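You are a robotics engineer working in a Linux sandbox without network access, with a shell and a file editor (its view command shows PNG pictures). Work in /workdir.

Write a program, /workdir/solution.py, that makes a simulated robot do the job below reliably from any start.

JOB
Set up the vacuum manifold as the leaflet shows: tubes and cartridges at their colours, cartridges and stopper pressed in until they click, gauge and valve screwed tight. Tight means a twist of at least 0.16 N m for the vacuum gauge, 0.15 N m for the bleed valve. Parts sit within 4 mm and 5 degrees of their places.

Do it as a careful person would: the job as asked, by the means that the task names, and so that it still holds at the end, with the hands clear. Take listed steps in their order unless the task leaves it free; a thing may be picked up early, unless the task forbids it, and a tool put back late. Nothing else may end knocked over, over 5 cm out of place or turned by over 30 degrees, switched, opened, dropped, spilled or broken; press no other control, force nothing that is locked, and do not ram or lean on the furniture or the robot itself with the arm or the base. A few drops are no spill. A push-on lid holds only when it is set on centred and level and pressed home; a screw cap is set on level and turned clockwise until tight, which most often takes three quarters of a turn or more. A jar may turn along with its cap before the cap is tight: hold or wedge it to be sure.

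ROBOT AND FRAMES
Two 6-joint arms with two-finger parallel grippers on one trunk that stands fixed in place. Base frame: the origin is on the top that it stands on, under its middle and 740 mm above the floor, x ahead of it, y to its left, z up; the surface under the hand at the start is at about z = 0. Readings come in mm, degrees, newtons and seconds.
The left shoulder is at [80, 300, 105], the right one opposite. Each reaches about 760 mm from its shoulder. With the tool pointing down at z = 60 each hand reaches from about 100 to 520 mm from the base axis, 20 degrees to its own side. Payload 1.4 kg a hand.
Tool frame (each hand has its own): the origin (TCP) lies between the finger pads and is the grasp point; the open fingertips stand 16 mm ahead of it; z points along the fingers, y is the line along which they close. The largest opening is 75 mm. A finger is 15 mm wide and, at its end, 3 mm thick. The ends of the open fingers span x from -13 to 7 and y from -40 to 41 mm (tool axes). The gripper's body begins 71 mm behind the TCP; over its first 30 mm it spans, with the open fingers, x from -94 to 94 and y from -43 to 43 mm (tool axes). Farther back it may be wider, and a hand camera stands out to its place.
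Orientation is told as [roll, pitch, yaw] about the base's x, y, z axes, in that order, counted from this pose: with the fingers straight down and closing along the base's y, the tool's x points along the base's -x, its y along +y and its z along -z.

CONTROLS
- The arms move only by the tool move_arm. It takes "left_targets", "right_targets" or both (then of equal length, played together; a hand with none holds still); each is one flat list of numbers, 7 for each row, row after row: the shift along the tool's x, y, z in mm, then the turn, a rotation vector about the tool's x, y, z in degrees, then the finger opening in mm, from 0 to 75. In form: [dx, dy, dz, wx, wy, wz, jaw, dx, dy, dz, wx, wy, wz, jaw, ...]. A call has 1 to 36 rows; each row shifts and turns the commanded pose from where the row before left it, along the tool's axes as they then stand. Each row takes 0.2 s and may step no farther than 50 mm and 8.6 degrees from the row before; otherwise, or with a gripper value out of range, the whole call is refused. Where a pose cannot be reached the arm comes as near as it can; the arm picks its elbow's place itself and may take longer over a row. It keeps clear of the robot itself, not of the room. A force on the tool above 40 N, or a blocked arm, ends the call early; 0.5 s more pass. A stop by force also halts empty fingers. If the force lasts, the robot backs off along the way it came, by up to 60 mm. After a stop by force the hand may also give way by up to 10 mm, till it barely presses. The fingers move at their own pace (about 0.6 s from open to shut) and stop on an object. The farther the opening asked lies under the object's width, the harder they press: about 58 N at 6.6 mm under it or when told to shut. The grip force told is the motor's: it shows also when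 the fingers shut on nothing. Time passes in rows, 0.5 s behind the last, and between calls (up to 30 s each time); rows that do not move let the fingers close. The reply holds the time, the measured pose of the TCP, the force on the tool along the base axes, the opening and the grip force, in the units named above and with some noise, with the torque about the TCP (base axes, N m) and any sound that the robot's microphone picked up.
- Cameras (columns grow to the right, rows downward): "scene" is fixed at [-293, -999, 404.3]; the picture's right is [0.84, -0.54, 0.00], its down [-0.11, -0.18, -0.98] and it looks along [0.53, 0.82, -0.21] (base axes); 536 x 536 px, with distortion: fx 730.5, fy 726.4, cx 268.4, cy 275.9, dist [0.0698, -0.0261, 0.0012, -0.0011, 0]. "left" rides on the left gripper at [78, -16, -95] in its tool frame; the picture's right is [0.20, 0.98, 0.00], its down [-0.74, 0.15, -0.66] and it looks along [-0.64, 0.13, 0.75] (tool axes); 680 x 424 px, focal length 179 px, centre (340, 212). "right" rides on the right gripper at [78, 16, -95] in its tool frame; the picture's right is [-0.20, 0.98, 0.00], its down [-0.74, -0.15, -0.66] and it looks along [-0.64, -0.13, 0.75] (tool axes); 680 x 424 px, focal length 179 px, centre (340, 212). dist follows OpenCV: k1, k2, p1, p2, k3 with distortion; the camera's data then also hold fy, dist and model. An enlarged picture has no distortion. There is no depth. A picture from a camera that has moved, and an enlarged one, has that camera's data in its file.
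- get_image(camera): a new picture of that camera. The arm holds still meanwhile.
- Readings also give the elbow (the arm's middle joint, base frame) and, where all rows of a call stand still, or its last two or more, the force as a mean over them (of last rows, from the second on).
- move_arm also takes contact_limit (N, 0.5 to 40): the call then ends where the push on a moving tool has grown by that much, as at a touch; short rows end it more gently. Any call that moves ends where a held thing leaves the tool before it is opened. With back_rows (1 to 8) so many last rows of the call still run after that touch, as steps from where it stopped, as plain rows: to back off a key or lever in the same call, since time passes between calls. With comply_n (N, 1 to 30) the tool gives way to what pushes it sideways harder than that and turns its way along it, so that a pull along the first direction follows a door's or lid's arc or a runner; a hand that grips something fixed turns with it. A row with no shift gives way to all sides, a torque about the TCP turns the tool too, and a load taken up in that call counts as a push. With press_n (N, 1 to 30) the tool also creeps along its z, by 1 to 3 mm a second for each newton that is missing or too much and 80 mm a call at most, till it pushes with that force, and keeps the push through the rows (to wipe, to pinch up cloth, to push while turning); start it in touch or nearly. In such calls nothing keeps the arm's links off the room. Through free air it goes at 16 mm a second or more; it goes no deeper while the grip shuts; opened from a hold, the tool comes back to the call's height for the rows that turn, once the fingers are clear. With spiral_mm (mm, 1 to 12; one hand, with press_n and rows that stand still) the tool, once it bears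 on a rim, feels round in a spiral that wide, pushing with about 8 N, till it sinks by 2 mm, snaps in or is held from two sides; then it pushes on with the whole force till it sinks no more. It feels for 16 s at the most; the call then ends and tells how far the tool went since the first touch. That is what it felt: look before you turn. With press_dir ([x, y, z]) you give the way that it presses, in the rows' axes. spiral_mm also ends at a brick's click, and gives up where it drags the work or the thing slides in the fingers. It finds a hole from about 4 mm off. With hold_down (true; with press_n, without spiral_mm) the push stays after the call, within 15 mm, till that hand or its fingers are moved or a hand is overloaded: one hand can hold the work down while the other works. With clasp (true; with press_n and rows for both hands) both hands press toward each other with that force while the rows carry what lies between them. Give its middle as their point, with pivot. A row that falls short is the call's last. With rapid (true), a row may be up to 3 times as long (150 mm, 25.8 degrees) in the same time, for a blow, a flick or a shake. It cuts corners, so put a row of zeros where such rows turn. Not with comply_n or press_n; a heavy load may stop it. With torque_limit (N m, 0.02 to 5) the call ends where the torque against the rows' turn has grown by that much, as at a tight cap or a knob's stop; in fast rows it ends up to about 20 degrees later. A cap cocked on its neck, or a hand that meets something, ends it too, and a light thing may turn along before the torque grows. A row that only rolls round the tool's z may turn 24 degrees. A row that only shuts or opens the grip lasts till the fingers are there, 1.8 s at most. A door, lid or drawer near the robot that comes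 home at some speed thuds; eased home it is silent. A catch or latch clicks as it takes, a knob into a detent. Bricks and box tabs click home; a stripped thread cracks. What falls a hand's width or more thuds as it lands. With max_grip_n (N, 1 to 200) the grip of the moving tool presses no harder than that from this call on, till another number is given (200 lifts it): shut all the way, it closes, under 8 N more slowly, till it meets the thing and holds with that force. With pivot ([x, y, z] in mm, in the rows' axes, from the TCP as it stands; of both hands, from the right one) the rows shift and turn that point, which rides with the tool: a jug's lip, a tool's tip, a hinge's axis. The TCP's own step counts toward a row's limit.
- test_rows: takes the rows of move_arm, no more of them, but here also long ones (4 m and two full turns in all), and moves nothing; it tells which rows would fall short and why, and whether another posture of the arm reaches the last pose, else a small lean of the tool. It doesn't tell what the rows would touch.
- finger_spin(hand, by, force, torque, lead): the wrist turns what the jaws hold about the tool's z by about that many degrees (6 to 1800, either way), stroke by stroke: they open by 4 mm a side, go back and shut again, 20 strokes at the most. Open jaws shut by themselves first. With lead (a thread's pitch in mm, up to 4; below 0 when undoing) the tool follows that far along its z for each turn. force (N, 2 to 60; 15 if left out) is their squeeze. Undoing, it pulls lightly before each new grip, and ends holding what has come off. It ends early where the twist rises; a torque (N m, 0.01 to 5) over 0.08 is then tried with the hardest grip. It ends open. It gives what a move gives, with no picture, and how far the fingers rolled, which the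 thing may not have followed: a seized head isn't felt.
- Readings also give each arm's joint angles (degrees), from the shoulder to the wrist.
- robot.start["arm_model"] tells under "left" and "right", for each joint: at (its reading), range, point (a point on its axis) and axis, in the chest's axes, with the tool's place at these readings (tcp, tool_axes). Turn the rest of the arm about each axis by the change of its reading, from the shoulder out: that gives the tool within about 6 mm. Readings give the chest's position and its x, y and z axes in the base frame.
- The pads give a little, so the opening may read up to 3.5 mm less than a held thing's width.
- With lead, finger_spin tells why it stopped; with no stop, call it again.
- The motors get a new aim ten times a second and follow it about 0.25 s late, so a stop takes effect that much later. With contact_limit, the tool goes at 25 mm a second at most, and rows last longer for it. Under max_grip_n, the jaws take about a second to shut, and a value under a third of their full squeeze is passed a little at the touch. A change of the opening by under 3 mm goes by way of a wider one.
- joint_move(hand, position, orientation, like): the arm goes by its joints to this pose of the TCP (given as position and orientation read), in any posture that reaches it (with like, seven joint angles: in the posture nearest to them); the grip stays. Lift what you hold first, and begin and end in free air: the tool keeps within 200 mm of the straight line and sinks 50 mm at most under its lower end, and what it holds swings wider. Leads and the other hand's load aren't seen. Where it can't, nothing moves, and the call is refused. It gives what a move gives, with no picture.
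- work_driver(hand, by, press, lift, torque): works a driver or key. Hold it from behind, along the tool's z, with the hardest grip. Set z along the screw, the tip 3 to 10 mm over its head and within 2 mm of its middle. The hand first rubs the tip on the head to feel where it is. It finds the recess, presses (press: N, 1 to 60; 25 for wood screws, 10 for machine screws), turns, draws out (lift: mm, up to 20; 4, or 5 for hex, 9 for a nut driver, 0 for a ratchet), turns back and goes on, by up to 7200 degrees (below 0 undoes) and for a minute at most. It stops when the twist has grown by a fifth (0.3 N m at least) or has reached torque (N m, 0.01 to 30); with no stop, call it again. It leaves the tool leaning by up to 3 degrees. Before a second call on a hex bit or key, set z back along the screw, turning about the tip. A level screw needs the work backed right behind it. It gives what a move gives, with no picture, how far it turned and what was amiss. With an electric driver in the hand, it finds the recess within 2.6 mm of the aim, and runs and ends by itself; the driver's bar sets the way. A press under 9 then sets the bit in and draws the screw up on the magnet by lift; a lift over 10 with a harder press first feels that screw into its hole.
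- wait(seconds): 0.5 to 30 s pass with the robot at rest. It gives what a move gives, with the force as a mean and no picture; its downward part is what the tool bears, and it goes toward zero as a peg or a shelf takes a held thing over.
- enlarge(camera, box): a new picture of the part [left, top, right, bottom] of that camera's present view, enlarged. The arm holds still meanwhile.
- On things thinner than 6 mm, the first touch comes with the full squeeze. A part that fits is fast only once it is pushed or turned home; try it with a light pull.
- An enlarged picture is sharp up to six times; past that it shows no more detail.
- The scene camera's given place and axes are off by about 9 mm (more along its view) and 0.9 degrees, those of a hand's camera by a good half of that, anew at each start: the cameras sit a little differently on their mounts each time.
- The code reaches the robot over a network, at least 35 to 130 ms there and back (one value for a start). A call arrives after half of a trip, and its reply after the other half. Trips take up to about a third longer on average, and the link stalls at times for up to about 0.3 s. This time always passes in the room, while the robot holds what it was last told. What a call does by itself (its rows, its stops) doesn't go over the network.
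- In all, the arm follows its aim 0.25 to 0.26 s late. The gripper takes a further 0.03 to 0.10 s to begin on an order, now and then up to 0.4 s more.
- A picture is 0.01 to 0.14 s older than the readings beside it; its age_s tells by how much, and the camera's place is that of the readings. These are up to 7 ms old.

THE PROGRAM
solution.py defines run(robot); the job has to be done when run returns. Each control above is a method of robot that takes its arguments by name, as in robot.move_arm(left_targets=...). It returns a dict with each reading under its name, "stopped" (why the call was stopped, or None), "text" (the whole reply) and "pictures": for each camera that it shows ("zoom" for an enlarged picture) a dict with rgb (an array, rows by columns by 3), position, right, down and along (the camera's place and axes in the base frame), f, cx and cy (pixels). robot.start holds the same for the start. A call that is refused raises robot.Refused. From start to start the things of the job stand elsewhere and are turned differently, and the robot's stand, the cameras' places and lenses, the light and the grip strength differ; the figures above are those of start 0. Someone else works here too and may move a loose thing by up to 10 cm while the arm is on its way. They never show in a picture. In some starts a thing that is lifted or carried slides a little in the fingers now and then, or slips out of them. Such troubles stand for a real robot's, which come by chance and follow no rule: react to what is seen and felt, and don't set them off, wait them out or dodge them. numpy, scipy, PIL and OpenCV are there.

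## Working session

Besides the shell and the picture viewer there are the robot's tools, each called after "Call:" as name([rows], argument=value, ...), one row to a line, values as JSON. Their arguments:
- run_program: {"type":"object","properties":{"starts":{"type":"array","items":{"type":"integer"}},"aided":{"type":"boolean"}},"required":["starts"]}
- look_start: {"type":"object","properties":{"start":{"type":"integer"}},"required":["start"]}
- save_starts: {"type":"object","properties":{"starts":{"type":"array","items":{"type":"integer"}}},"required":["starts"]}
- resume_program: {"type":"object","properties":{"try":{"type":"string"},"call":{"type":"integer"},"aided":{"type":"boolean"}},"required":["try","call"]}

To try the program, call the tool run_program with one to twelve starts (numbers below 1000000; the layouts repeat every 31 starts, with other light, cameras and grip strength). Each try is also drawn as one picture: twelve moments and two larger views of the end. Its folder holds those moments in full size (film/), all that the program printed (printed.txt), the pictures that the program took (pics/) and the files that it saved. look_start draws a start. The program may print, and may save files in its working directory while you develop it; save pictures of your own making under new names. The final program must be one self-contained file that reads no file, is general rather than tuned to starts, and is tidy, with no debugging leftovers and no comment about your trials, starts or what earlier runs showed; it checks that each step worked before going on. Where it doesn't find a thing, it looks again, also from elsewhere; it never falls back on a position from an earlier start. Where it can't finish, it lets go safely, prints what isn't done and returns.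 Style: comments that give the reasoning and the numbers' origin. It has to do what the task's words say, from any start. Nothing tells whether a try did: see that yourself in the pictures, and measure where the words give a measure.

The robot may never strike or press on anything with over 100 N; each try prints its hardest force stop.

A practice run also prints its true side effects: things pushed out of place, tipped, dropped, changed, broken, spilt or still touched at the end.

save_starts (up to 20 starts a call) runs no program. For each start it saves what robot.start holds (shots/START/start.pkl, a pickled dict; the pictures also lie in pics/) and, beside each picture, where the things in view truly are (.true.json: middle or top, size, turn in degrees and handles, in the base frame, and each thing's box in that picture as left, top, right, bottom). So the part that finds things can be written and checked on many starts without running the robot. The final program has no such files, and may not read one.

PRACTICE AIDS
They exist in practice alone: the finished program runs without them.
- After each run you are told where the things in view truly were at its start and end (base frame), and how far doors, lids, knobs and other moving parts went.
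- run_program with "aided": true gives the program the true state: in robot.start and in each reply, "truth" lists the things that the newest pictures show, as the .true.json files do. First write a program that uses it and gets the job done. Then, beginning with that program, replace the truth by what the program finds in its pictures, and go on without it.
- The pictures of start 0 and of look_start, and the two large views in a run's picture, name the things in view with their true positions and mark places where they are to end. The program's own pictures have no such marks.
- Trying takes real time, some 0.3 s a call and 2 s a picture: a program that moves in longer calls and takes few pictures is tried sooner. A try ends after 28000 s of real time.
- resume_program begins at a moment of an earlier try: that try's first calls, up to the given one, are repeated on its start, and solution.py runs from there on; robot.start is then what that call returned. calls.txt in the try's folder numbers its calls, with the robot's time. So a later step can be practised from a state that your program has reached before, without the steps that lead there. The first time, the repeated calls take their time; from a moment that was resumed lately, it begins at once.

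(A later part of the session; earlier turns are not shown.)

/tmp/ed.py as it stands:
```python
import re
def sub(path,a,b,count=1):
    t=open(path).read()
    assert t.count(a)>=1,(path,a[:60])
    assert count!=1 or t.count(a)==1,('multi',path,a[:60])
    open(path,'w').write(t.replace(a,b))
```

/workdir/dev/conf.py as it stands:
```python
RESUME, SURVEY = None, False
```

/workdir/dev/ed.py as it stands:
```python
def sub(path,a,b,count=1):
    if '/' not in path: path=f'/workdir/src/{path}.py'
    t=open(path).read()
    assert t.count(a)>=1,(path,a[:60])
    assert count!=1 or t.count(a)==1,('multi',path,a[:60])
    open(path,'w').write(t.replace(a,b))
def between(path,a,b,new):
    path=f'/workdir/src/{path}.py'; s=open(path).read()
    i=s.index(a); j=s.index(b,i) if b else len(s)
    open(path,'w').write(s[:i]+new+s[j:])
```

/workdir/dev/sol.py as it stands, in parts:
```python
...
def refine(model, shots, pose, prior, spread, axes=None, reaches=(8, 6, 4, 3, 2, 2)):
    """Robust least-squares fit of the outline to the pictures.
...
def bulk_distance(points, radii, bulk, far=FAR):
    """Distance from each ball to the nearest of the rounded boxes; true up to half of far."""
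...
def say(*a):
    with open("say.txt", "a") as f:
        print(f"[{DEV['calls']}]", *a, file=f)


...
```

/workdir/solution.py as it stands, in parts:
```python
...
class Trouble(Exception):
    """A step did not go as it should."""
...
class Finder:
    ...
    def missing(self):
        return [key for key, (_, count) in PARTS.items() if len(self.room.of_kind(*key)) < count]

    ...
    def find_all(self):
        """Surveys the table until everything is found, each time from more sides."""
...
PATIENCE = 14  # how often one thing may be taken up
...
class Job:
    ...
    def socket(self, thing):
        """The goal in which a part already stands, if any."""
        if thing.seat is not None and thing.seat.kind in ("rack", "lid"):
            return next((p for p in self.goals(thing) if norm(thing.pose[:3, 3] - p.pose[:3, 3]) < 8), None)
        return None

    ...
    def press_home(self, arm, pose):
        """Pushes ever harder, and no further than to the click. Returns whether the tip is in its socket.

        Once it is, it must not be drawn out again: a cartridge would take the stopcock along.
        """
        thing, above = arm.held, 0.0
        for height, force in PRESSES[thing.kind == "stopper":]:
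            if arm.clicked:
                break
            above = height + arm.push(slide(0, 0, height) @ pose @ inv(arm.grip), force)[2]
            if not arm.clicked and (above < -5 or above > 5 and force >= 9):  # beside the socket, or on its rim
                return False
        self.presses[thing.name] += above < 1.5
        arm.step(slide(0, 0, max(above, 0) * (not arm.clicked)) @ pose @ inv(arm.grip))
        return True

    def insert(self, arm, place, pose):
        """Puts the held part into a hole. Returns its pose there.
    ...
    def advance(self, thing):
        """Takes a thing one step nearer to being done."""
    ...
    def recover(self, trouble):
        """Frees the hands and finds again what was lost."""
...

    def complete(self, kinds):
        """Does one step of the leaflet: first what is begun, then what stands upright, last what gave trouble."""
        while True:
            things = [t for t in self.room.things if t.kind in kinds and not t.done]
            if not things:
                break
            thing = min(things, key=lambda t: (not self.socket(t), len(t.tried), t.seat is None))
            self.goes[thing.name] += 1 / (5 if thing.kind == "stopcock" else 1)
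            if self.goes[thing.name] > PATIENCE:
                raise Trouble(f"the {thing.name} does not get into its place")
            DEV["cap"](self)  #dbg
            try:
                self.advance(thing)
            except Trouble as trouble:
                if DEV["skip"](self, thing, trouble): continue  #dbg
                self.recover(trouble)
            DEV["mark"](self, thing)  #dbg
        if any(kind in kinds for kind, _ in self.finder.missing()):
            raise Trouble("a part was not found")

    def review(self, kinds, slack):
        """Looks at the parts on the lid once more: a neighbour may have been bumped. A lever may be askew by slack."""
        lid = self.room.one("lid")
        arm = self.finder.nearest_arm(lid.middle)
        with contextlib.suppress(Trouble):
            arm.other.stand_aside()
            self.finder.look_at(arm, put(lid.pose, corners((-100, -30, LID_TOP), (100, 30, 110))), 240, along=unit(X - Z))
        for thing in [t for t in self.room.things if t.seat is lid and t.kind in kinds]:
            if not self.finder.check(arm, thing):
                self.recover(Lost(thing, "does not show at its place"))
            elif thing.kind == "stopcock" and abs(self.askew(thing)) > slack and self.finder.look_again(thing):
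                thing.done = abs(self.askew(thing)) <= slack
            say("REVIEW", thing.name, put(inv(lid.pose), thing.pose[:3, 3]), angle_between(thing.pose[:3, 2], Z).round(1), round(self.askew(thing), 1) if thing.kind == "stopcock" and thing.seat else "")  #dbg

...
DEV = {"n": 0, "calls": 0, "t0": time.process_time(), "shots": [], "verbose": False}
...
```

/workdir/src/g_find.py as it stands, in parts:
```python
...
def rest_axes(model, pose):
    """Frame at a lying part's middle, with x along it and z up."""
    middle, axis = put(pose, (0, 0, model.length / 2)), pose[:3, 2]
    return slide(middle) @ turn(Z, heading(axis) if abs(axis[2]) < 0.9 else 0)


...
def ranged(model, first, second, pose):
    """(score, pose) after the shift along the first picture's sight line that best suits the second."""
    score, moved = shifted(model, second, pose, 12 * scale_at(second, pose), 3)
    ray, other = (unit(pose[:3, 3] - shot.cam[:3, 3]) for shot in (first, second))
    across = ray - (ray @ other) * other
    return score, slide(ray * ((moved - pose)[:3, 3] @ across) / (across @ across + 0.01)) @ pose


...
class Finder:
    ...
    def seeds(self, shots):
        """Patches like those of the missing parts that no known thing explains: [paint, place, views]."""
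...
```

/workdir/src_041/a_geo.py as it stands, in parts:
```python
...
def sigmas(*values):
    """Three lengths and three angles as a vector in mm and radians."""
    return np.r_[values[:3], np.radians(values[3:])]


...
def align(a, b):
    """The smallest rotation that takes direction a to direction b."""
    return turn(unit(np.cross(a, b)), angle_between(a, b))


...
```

```bash
cd /workdir; python3 - <<'E'
import sys; sys.path.insert(0,'dev')
from ed import *
sub('j_job','''        self.presses[thing.name] += above < 1.5
''','''        self.presses[thing.name] += above < 1.5
        print(f"the {thing.name} has", "clicked" if arm.clicked else "not clicked")
''')
between('j_job','    def complete(self, kinds):','    def review(self, kinds, slack):','''    def complete(self, kinds, searches=1):
        """Does one step of the leaflet: first what is begun, then what stands upright, last what gave trouble."""
        while True:
            things = [t for t in self.room.things if t.kind in kinds and not t.done]
            if not things:
                break
            thing = min(things, key=lambda t: (not self.socket(t), len(t.tried), t.seat is None))
            self.goes[thing.name] += 1 / (5 if thing.kind == "stopcock" else 1)
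            if self.goes[thing.name] > PATIENCE:
                raise Trouble(f"the {thing.name} does not get into its place")
            DEV["cap"](self)  #dbg
            try:
                self.advance(thing)
            except Trouble as trouble:
                if DEV["skip"](self, thing, trouble): continue  #dbg
                self.recover(trouble)
            DEV["mark"](self, thing)  #dbg
        if any(kind in kinds for kind, _ in self.finder.missing()):
            if not searches:
                raise Trouble("a part was not found")
            self.finder.find_all()  # what hid it may be gone by now
            self.complete(kinds, searches - 1)

''')
E
cat dev/build.py; python3 dev/build.py final; wc solution.py; grep -n "say(\|DEV\|#dbg\|\.show(\|\.note(\|\.log(shot" solution.py | head; python3 - <<'E'
import re,ast
s=open('/workdir/solution.py').read(); t=ast.parse(s)
names=[n.name for n in ast.walk(t) if isinstance(n,(ast.FunctionDef,ast.ClassDef))]
names+=[x.id for n in t.body if isinstance(n,ast.Assign) for tg in n.targets for x in ast.walk(tg) if isinstance(x,ast.Name)]
names+=[x.attr for x in ast.walk(t) if isinstance(x,ast.Attribute) and isinstance(x.ctx,ast.Store)]
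print('unused',[n for n in set(names) if len(re.findall(r'\b'+n+r'\b',s))<2])
for f in ast.walk(t):
    if isinstance(f,ast.FunctionDef):
        st={x.id for x in ast.walk(f) if isinstance(x,ast.Name) and isinstance(x.ctx,ast.Store)}|{a.arg for a in f.args.args}
        ld={x.id for x in ast.walk(f) if isinstance(x,ast.Name) and isinstance(x.ctx,ast.Load)}
        if st-ld-{'_','self'}: print(f.name,st-ld-{'_','self'})
print('long',[(i+1,len(l)) for i,l in enumerate(s.splitlines()) if len(l)>125])
E
ps aux | grep fake | head -5 | cut -c1-150; cat /tmp/w/f1.txt /tmp/w/f2.txt
```

```text
import glob,sys,re
final='final' in sys.argv
out=[]
for f in sorted(glob.glob('/workdir/src/[a-z]_*.py')):
    if final and f.endswith('_dev.py'):continue
    t=open(f).read()
    if final:t=''.join(l for l in t.splitlines(True) if '#dbg' not in l)
    out.append(t.strip('\n')+'\n')
s='\n\n'.join(out)
open('/workdir/dev/sol.py','w').write(s)
if final or 'run' in sys.argv:open('/workdir/solution.py','w').write(s)
  3124  21691 168018 solution.py
unused ['run', 'align']
solve {'step'}
follow_seeds {'count'}
long [(1867, 126), (1996, 127), (2002, 127), (2004, 131), (2261, 127)]
agent    14460  0.0  0.0   7696  3192 ?        S    15:03   0:00 timeout 280 python3 dev/fake.py -q 028_start16
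agent    14461  0.0  0.0   7696  3228 ?        S    15:03   0:00 timeout 280 python3 dev/fake.py -q 028_start14
agent    14728  0.0  0.0   4320  2584 ?        S    15:04   0:00 grep fake
```

```bash
cd /workdir; cat /tmp/w/f1.txt | tail -30; echo ------; cat /tmp/w/f2.txt | tail -30; ps aux | grep fake | head
```

```text
------
  283 stopcock cost 10.7 right slant 103 w 22 at [333.  25.   6.]
  445 stopcock cost 13.2 left slant 0 w 0 at [435. 490.   7.]
  492 stopcock cost 11.3 left slant 0 w 0 at [190. 348.   5.]
  591 yellow cartridge cost 16.8 left slant -80 w 16 at [437. 377.   9.]
  624 blue cartridge cost 17.9 right slant 0 w 0 at [377. 200.   9.]
028_start16 calls 663 rows 3357 cpu 77
  File "/workdir/dev/fake.py", line 57, in <module>
    if r!='-q': fake('/workdir/runs/'+r+('' if r.endswith('pkl') else '/found.pkl'),'-q' in sys.argv)
                ~~~~^^^^^^^^^^^^^^^^^^^^^^^^^^^^^^^^^^^^^^^^^^^^^^^^^^^^^^^^^^^^^^^^^^^^^^^^^^^^^^^^^
  File "/workdir/dev/fake.py", line 33, in fake
    job=load(path)[0]; DEV['calls']=0
        ^^^^
NameError: name 'load' is not defined. Did you mean: 'float'?
  File "/workdir/dev/fake.py", line 57, in <module>
    if r!='-q': fake('/workdir/runs/'+r+('' if r.endswith('pkl') else '/found.pkl'),'-q' in sys.argv)
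                ~~~~^^^^^^^^^^^^^^^^^^^^^^^^^^^^^^^^^^^^^^^^^^^^^^^^^^^^^^^^^^^^^^^^^^^^^^^^^^^^^^^^^
  File "/workdir/dev/fake.py", line 33, in fake
    job=load(path)[0]; DEV['calls']=0
        ^^^^
NameError: name 'load' is not defined. Did you mean: 'float'?
agent    14461  0.0  0.0   7696  3228 ?        S    15:03   0:00 timeout 280 python3 dev/fake.py -q 028_start14
agent    14765  0.0  0.0   4320  2592 ?        S    15:04   0:00 grep fake
```

```bash
cd /workdir; wc -l solution.py src/*.py; grep -n "def align" -A12 src/a_geo.py; grep -n "align(" src/*.py; grep -n "for step in" src/*.py; grep -n "count" src/g_find.py; awk 'length>125 {print FILENAME": "FNR": "length}' src/*.py
```

```text
  3124 solution.py
   220 src/a_geo.py
   327 src/b_vision.py
   195 src/c_parts.py
   101 src/d_calib.py
   220 src/e_room.py
   414 src/f_arm.py
   843 src/g_find.py
   285 src/h_plan.py
   552 src/j_job.py
   119 src/y_dev.py
    68 src/z_dev.py
  6468 total
112:def align(a, b):
113-    """The smallest rotation that takes direction a to direction b."""
114-    return turn(unit(np.cross(a, b)), angle_between(a, b))
115-
116-
117-def between(a, b, count):
118-    """Poses on the straight way from a (left out) to b."""
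119-    t = np.arange(1, count + 1)[:, None] / count
120-    spin = Rotation.from_rotvec(t * log6(inv(a) @ b)[3:]).as_matrix()
121-    return frame(a[:3, :3] @ spin, a[:3, 3] + t * (b[:3, 3] - a[:3, 3]))
122-
123-
124-def distance(a, b):
src/a_geo.py:112:def align(a, b):
src/d_calib.py:75:        for step in range(rounds):
6:# What the job needs besides: (kind, colour) -> model, count.
68:    if model.contour and fit.count:  # a faint contour is about three times less sure than a sharp edge
84:def spun(model, rest, place_at, count):
87:    yaws = np.linspace(0, 360, max(1, round(count * norm(rest[:2, 2]))), endpoint=False)
138:        return fit.count > 30 and good > 0.55 and good + 0.5 * fit.paint > 0.8
139:    return fit.count > 30 and good > 0.55 and fit.paint > 0.5 - 0.3 * (good > 0.85) and good + 0.5 * fit.paint > 1.03
196:        if fit.count > 0.25 * sum(map(len, thing.model.points)):
198:        return (shot, fit) if fit.count > 70 and fit.good > 0.85 and slack <= 6 else None
401:        return [key for key, (_, count) in PARTS.items() if len(self.room.of_kind(*key)) < count]
536:            if fit.count * (fit.good - 0.5) > 60 and convincing(fit) and self.plausible(thing):
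582:        self.room.things += [thing for thing, _ in sorted(best, key=lambda pair: (0.5 - pair[1].good) * pair[1].count)[:1]]
586:        for paint, place, count in self.seeds(shots):
591:                say("seed", paint, place.round(), count)  #dbg
711:        if fit.count > 0.25 * sum(map(len, thing.model.points)):  # it has been moved
734:        return fit.count > 60 and fit.good > 0.6 and rise > 4 and angle_between(fit.pose[:3, 2], Z) > 1.8
790:            return (fit.good * min(fit.count / 100, 1) + 0.35 * fit.tip * (not large) - min(0.02 * change(fit), 0.12)
793:        for swings, slips, count in (((0, -1.7, 1.7, -3.5, 3.5, -5.5, 5.5), (0,), 7),
798:                     for _, start, guess in [(0, tool @ arm.grip, tool @ arm.grip)] + tries[:count]]
803:        if best.count < 25 or best.good < 0.5:
828:        if fit.count > 40 and fit.good < 0.45:
839:            if fit.count > 40 and fit.good < 0.4:
841:            if fit.count > 20 and fit.good > 0.55:
src/g_find.py: 221: 143
src/g_find.py: 389: 126
src/g_find.py: 519: 127
src/g_find.py: 525: 127
src/g_find.py: 527: 131
src/g_find.py: 766: 141
src/g_find.py: 794: 127
src/g_find.py: 806: 181
src/h_plan.py: 283: 175
src/j_job.py: 334: 143
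src/j_job.py: 511: 208
src/y_dev.py: 16: 141
src/y_dev.py: 17: 170
src/y_dev.py: 23: 145
src/y_dev.py: 26: 142
src/y_dev.py: 28: 253
src/y_dev.py: 37: 160
src/y_dev.py: 92: 184
src/y_dev.py: 114: 163
src/z_dev.py: 23: 142
src/z_dev.py: 40: 168
src/z_dev.py: 41: 188
```

```bash
cd /workdir; sed -n 584,596p src/g_find.py; for l in 221 389 519 525 527 766 794 806; do sed -n "${l}p" src/g_find.py; done; sed -n 283p src/h_plan.py; sed -n '334p;511p' src/j_job.py; sed -n 72,80p src/d_calib.py; cat dev/ed.py
```

```text
    def follow_seeds(self, shots, views):
        """Looks closely at each patch that could be a missing part."""
        for paint, place, count in self.seeds(shots):
            keys = [key for key in self.missing() if PARTS[key][0].patch[0] == paint]
            taken = bulk_distance(place[None], np.zeros(1), [b for t in self.room.things if t.kind not in LANDMARKS
                                                             for b in t.bulk()])[0] < 4
            if keys and not taken and min(norm(place - arm_base(a.side)) for a in self.arms) < 740:
                say("seed", paint, place.round(), count)  #dbg
                self.search_place(place, keys[::-1], views)

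    def find_parts(self, shots, views):
        """Looks into the fixtures' holes, then at each patch that could be a missing part."""
        for kinds, height in ((("tube",), 80), (("cartridge",), 55), (("gauge", "valve"), 30)):
                            say("   tie", arm.name, thing.name, seen[1].pose[:3, 3] - thing.pose[:3, 3], self.recalibrate()[-1].round(1))  #dbg
        for y, x in [*itertools.product((600, 350, 100, -150, -400), (200, 450)), *((y, 60) for y in (-470, -120, 120, 470))]:
                gaps = bulk_distance(points.reshape(-1, 3), np.zeros(points[..., 0].size), bulk).reshape(len(poses), -1).min(1)
            tries = [(score + more, pose) for score, pose in tries[:16] for more, pose in [ranged(model, first, second, pose)]]
                fit = refine(model, shots, pose, pose, sigmas(5, 5, 5, 10, 10, 10), rest_axes(model, pose), (10, 8, 6, 4, 3, 2, 2))
            say("   moved by", fit.pose[:3, 3] - thing.pose[:3, 3], "tilt", angle_between(fit.pose[:3, 2], thing.pose[:3, 2]).round(1))  #dbg
                                     ((0, -3, 3, -7, 7, -11, 11, -16, 16, -21, 21, -27, 27, -34, 34), (0, 3, -3, -7, -12), 6)):
        say("   grip changed", delta[:3], np.degrees(delta[3:]), "t", round(best.tip, 2), "tip", best.pose[:3, 3] - put(tool, arm.grip[:3, 3]), "SLIP" * int(change(best) > 3))  #dbg
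    say("plan", thing.name, round(total[0], 1), "hops", len(chain) - 1, arm.name, "slant", grip.slant, "w", grip.width, grip.opening, "first", round(costs[0][first], 1))  #dbg
            say("   stroke", round(turned), "Tz", arm.torque[2], "F", arm.force, thing.pose[:3, 3] - pose[:3, 3], arm.width, arm.squeeze)  #dbg
            say("REVIEW", thing.name, put(inv(lid.pose), thing.pose[:3, 3]), angle_between(thing.pose[:3, 2], Z).round(1), round(self.askew(thing), 1) if thing.kind == "stopcock" and thing.seat else "")  #dbg
        sides, qs, reads, numbers, seen, weights = map(np.array, zip(*self.sightings))
        count = 2 * ARM_TERMS + 4 * len(self.places)
        errors = np.zeros(len(sides))
        for step in range(rounds):
            places = np.array(self.places)[numbers]
            rows, gaps = np.zeros((len(sides), 6, count)), np.zeros((len(sides), 6))
            for first, side in ((0, 1), (ARM_TERMS, -1)):
                mine = np.flatnonzero(sides == side)
                if len(mine):
def sub(path,a,b,count=1):
    if '/' not in path: path=f'/workdir/src/{path}.py'
    t=open(path).read()
    assert t.count(a)>=1,(path,a[:60])
    assert count!=1 or t.count(a)==1,('multi',path,a[:60])
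    open(path,'w').write(t.replace(a,b))
def between(path,a,b,new):
    path=f'/workdir/src/{path}.py'; s=open(path).read()
    i=s.index(a); j=s.index(b,i) if b else len(s)
    open(path,'w').write(s[:i]+new+s[j:])
```

```bash
cd /workdir; sed -n 380,400p src/g_find.py; sed -n 404,440p src/g_find.py; sed -n 508,542p src/g_find.py; sed -n 785,804p src/g_find.py; grep -n "seeds(" src/*.py
```

```text
                            tiles += self.scan(arm)
            if number >= 1 and self.calibration.sightings:
                self.recalibrate(self.overview + tiles)
                self.room.chart(self.overview)
        return tiles

    def sweep(self):
        """Looks down on one part of the table after the other, from new sides. Returns the enlarged pictures."""
        tiles = []
        for y, x in [*itertools.product((600, 350, 100, -150, -400), (200, 450)), *((y, 60) for y in (-470, -120, 120, 470))]:
            arm, points = self.nearest_arm(vec(x, y, 0)), (x, y, 0) + corners((-110, -110, 0), (110, 110, 1))
            if self.room.open_at(vec(x, y, 0)) or abs(y) < 500:
                with contextlib.suppress(Trouble):
                    arm.jaw = 0.0
                    self.look_at(arm, points, 300, [s.cam[:3, 3] for s in self.overview[13:]][-2:])
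                    tiles += self.scan(arm)
        return tiles

    # Small things

    def missing(self):
        """Where parts of a kind can stand before they are used: (fixture, pose, depth)."""
        stand, block = self.room.one("stand"), self.room.one("block")
        if kind in ("tube", "cartridge"):
            return [(stand, stand.pose @ slide(x, 24 if kind == "tube" else -24, STAND_FLOOR), STAND_TOP - STAND_FLOOR)
                    for x in STAND_HOLES] if stand else []
        if block is None:
            return []
        if kind in POCKETS:
            return [(block, block.pose @ slide(*POCKETS[kind], BLOCK_TOP - 10), 10.0)]
        return [(block, block.pose @ slide(x, y, BLOCK_TOP - 19), 19.0) for (x, y, _), _ in block.model.marks]

    def sockets(self, kind, colour):
        """Where a part belongs: (fixture, pose, depth)."""
        fixture = self.room.one("rack" if kind == "tube" else "lid")
        if fixture is None:
            return []
        x = PORTS[COLOURS.index(colour)] if colour else None
        if kind == "tube":
            holes = [((x, PORT_Y, RACK_FLOOR), TANK_TOP - IN_TANK["rack"] - RACK_FLOOR - 8)]
        elif kind in THREADS:
            holes = [((*THREADS[kind], LID_TOP - 10), 10.0)]
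        elif kind == "cartridge":
            holes = [((x, PORT_Y, LID_TOP - 19 + SOCKET), 8.0)]
        else:
            holes = [((x, PORT_Y, LID_TOP - 19), 19.0) for x in (PORTS[5:] if kind == "stopper" else PORTS[:5])]
        return [(fixture, fixture.pose @ slide(*tip), depth) for tip, depth in holes]

    def tops(self):
        """The flat tops that a part could lie on, from the highest down: (thing, height)."""
        return sorted(((t, t.pose[2, 3] + top) for kind, top in TOPS.items() for t in self.room.of_kind(kind)),
                      key=lambda pair: -pair[1])

    def support(self, point):
        """Height of what lies under a point."""
        return next((top for thing, top in self.tops()
                     if (abs(put(inv(thing.pose), point))[:2] < thing.model.bulk[0][1][:2]).all()), 0.0)

    def identify_propped(self, shots, key, place):
        """Seeks a part in any attitude: it may lean on something, or lie on top of it. That takes two pictures."""
        model, fits = PARTS[key][0], []
        skin, bulk = shell(model), [b for t, _ in self.tops() for b in t.bulk()]
        tilts = turn(Y, np.arange(0, 181, 15))
        rests = slide(np.outer(-put(tilts, skin)[..., 2].min(1), Z)) @ tilts
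        for first, second in (shots, shots[::-1]):
            guesses = []
            for uv, top in itertools.product(self.patches(first, model, place, 45), {0.0, *(top for _, top in self.tops())}):
                poses = np.concatenate([spun(model, rest, lambda z: first.on_plane(uv, top + z), 24) for rest in rests])
                points = put(poses, skin[::3])
                gaps = bulk_distance(points.reshape(-1, 3), np.zeros(points[..., 0].size), bulk).reshape(len(poses), -1).min(1)
                guesses += list(poses[(gaps > -7) & ((gaps < 4) | (top == 0))])
            if guesses:
                scores = sum(paint_score(model, shot, np.array(guesses)) for shot in shots)
                guesses = [guesses[k] for k in np.argsort(-scores)[:40]]
            tries = sorted((shifted(model, first, g, 9 * scale_at(first, g), 3) for g in guesses), key=lambda t: -t[0])
            tries = [(score + more, pose) for score, pose in tries[:16] for more, pose in [ranged(model, first, second, pose)]]
            for _, pose in sorted(tries, key=lambda t: -t[0])[:4]:
                fit = refine(model, shots, pose, pose, sigmas(5, 5, 5, 10, 10, 10), rest_axes(model, pose), (10, 8, 6, 4, 3, 2, 2))
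                fit.paint = np.mean([paint_score(model, shot, fit.pose) for shot in shots])
                fits.append(fit)
        for fit in sorted(fits, key=lambda f: -f.good - 0.5 * f.paint)[:1]:
            # The two camera places disagree by a millimetre or so: each picture has its own say on the outline.
            fit.good = np.mean([refine(model, [shot], fit.pose, fit.pose, sigmas(1, 1, 1, 1.5, 1.5, 1.5),
                                       rest_axes(model, fit.pose), (4, 3, 2, 2)).good for shot in shots])
            for shot in shots: self.show(f"propped {key}", model, shot, fit)  #dbg
            thing = Thing(key[0], model, fit.pose, key[1])
            if fit.count * (fit.good - 0.5) > 60 and convincing(fit) and self.plausible(thing):
                return thing, fit
        return None

    def nearest_arm(self, place):
        return min([a for a in self.arms if a.held is None] or self.arms, key=lambda a: norm(place - arm_base(a.side)))

            box = bounds(thing.model, EYE)
            return norm(put(fit.pose, box) - put(tool @ arm.grip, box), axis=1).max() * bool(arm.grips[1:])

        def worth(fit):
            """A swing shows at the tip, and hardly anywhere else."""
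            return (fit.good * min(fit.count / 100, 1) + 0.35 * fit.tip * (not large) - min(0.02 * change(fit), 0.12)
                    - np.dot((0.004, 0.012), np.minimum(distance(fit.pose, before), (10, 6))))

        for swings, slips, count in (((0, -1.7, 1.7, -3.5, 3.5, -5.5, 5.5), (0,), 7),
                                     ((0, -3, 3, -7, 7, -11, 11, -16, 16, -21, 21, -27, 27, -34, 34), (0, 3, -3, -7, -12), 6)):
            guesses = [axes @ turn(Y, a) @ inv(axes) @ before @ slide(0, 0, d) for a in swings for d in slips]
            tries = sorted((shifted(thing.model, shot, g, 8) + (g,) for g in guesses), key=lambda t: -t[0])
            fits += [refine(thing.model, [shot], start, guess, spread, axes, (6, 4, 3, 2, 2))
                     for _, start, guess in [(0, tool @ arm.grip, tool @ arm.grip)] + tries[:count]]
            best = max(fits, key=worth)
            if best.good > 0.7 and (large or best.tip > 0.4):
                break
        self.show("held " + thing.name, thing.model, shot, best)  #dbg
        if best.count < 25 or best.good < 0.5:
            return False
src/g_find.py:448:    def seeds(self, shots):
src/g_find.py:584:    def follow_seeds(self, shots, views):
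src/g_find.py:586:        for paint, place, count in self.seeds(shots):
src/g_find.py:602:        self.follow_seeds(shots, views)
src/g_find.py:692:                    self.follow_seeds([self.look_around(place, before)[1]], views)
```

```bash
cd /workdir; sed -n 446,482p src/g_find.py; cat > /tmp/w/e1.py <<'EOF'
import sys; sys.path.insert(0,'/workdir/dev')
from ed import *
between('a_geo','def align(a, b):','def between(a, b, count):','')
sub('d_calib','for step in range(rounds):','for _ in range(rounds):')
sub('g_find','for paint, place, count in self.seeds(shots):','for paint, place, _ in self.seeds(shots):')
sub('g_find','say("seed", paint, place.round(), count)','say("seed", paint, place.round())')
sub('g_find','''        for y, x in [*itertools.product((600, 350, 100, -150, -400), (200, 450)), *((y, 60) for y in (-470, -120, 120, 470))]:
''','''        beside_trunk = [(y, 60) for y in (-470, -120, 120, 470)]
        for y, x in [*itertools.product((600, 350, 100, -150, -400), (200, 450)), *beside_trunk]:
''')
sub('g_find','''                gaps = bulk_distance(points.reshape(-1, 3), np.zeros(points[..., 0].size), bulk).reshape(len(poses), -1).min(1)
''','''                gaps = bulk_distance(points.reshape(-1, 3), np.zeros(points[..., 0].size), bulk)
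                gaps = gaps.reshape(len(poses), -1).min(1)
''')
sub('g_find','''            tries = [(score + more, pose) for score, pose in tries[:16] for more, pose in [ranged(model, first, second, pose)]]
''','''            tries = [(score + more, pose) for score, pose in tries[:16]
                     for more, pose in [ranged(model, first, second, pose)]]
''')
sub('g_find','''                fit = refine(model, shots, pose, pose, sigmas(5, 5, 5, 10, 10, 10), rest_axes(model, pose), (10, 8, 6, 4, 3, 2, 2))
''','''                fit = refine(model, shots, pose, pose, sigmas(5, 5, 5, 10, 10, 10), rest_axes(model, pose),
                             (10, 8, 6, 4, 3, 2, 2))
''')
sub('g_find','''        for swings, slips, count in (((0, -1.7, 1.7, -3.5, 3.5, -5.5, 5.5), (0,), 7),
                                     ((0, -3, 3, -7, 7, -11, 11, -16, 16, -21, 21, -27, 27, -34, 34), (0, 3, -3, -7, -12), 6)):
''','''        small_swings = (0, -1.7, 1.7, -3.5, 3.5, -5.5, 5.5)
        wide_swings = (0, -3, 3, -7, 7, -11, 11, -16, 16, -21, 21, -27, 27, -34, 34)
        for swings, slips, count in ((small_swings, (0,), 7), (wide_swings, (0, 3, -3, -7, -12), 6)):
''')
EOF
python3 /tmp/w/e1.py; grep -n "angle_between\|unit(" src/a_geo.py | head -3; python3 dev/build.py; cat /tmp/w/f1.txt | tail -20
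```

```text
        return shot.on_plane(uv, height)

    def seeds(self, shots):
        """Patches like those of the missing parts that no known thing explains: [paint, place, views]."""
        patches = [PARTS[key][0].patch for key in self.missing()]
        known = [put(t.pose, p) for t in self.room.things if t.kind not in LANDMARKS for p in t.model.pieces]
        known += [put(t.pose, corners((x - 13, y - 7, z), (x + 13, y + 7, z + 1))) for t in self.room.things
                  if t.kind in ("lid", "rack") for (x, y, z), _ in t.model.marks]
        fixtures = [put(t.pose, p) for t, _ in self.tops() for p in t.model.pieces]
        seeds = []
        for shot in shots:
            robot = ndimage.minimum_filter(shot.robot, int(shot.f / 15))  # without its margin: a part may lie close by
            explained, grey = robot | silhouette(shot, known, 3), silhouette(shot, fixtures, 2)
            ground = cv2.blur((shot.mask("table") | grey).astype("f"), (int(shot.f / 6),) * 2)
            for paint in {patch[0] for patch in patches}:
                for uv, area in zip(*shot.blobs(paint, 8, grey if paint in ("black", "white") else None)):
                    place = self.landing(shot, uv, 10)
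                    local = put(inv(shot.cam), place)
                    size = area * (local[2] / shot.f) ** 2 * local[2] / norm(local)
                    if (any(p == paint and 0.3 < size / usual < 2 for p, _, usual in patches)
                            and not shot.sample(explained, uv) and shot.sample(ground, uv) > 0.35
                            and norm(local) < 2.2 * shot.cam[2, 3] and self.room.open_at(place)):
                        same = [s for s in seeds if s[0] == paint and norm(s[1] - place) < 17]
                        if same:
                            same[0][1] += (place - same[0][1]) / (same[0][2] + 1)
                            same[0][2] += 1
                        else:
                            seeds.append([paint, place, 1])
            shot.cache.clear()
        return sorted(seeds, key=lambda s: -s[2])

    def patches(self, shot, model, place, reach):
        """The pixels of the two largest patches of a part's paint that show near a place."""
        uv, area = shot.blobs(model.patch[0], shot.f ** 2 / 54000)
        gaps = norm(shot.on_plane(uv, place[2]) - place, axis=1)
        return [uv[k] for k in np.argsort(-area) if gaps[k] < reach][:2]

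34:def unit(v):
91:def angle_between(a, b):
92:    return np.degrees(np.arccos(np.clip((unit(a) * unit(b)).sum(-1), -1, 1)))
```

```bash
cd /workdir; nproc; cat /tmp/w/f1.txt | tail; (timeout 280 python3 dev/fake.py -q 041_start17 > /tmp/w/f3.txt 2>&1 &) ; timeout 280 python3 dev/fake.py -q 041_start38 > /tmp/w/f4.txt 2>&1; sleep 20; tail -12 /tmp/w/f1.txt; echo; tail -12 /tmp/w/f3.txt; echo; tail -12 /tmp/w/f4.txt
```

```text
2
  476 stopcock cost 11.7 left slant 0 w 0 at [128. 405.   7.]
484 the left arm has no clear way
  491 stopper cost 13.6 right slant 92 w 15 at [56. 66.  7.]
  530 stopcock cost 14.1 left slant 0 w 0 at [138. 439.   7.]
028_start14 calls 677 rows 3430 cpu 132
the green cartridge has clicked
  597 purple cartridge cost 19.7 right slant 0 w 0 at [330. 210.   9.]
  616 purple cartridge cost 10.5 left slant -50 w 16 at [212.  -3.   9.]
the purple cartridge has clicked
  634 yellow cartridge cost 17.3 left slant 0 w 0 at [377. 339.   9.]
the yellow cartridge has clicked
041_start17 calls 671 rows 3325 cpu 163

  407 stopcock cost 11.4 left slant 0 w 0 at [166. 351.   7.]
  452 stopcock cost 12.7 left slant 0 w 0 at [418. 454.   7.]
the red cartridge has clicked
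the blue cartridge has clicked
  579 green cartridge cost 13.8 left slant -60 w 16 at [397.  37.   9.]
the green cartridge has clicked
  597 purple cartridge cost 19.7 right slant 0 w 0 at [330. 210.   9.]
  616 purple cartridge cost 10.5 left slant -50 w 16 at [212.  -3.   9.]
the purple cartridge has clicked
  634 yellow cartridge cost 17.3 left slant 0 w 0 at [377. 339.   9.]
the yellow cartridge has clicked
041_start17 calls 671 rows 3325 cpu 176

the valve is tight at 0.40 N m
  307 stopcock cost 11.2 right slant 0 w 0 at [ 430. -162.    6.]
  475 stopper cost 12.2 right slant 83 w 15 at [ 167. -532.    7.]
the stopper has clicked
the red cartridge has clicked
the blue cartridge has clicked
the purple cartridge has clicked
  594 yellow cartridge cost 17.3 right slant 0 w 0 at [ 356. -242.    9.]
the yellow cartridge has clicked
  630 green cartridge cost 14.9 right slant 92 w 16 at [ 371. -523.    9.]
the green cartridge has clicked
041_start38 calls 668 rows 3406 cpu 182
```

```bash
cd /workdir; pkill -f fake.py; python3 dev/build.py final; python3 -c "
import solution, ast
print(solution.run)
"; python3 -m pyflakes solution.py 2>&1 | head; grep -n "dbg\|DEV\|say(" solution.py | head; awk 'length>125' solution.py | wc -l; rm -rf src_042; cp -r src src_042; cp solution.py /workdir/solution_042.py.txt
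```

```text
<function run at 0x7f5430735f80>
python3.13: No module named pyflakes
0
```

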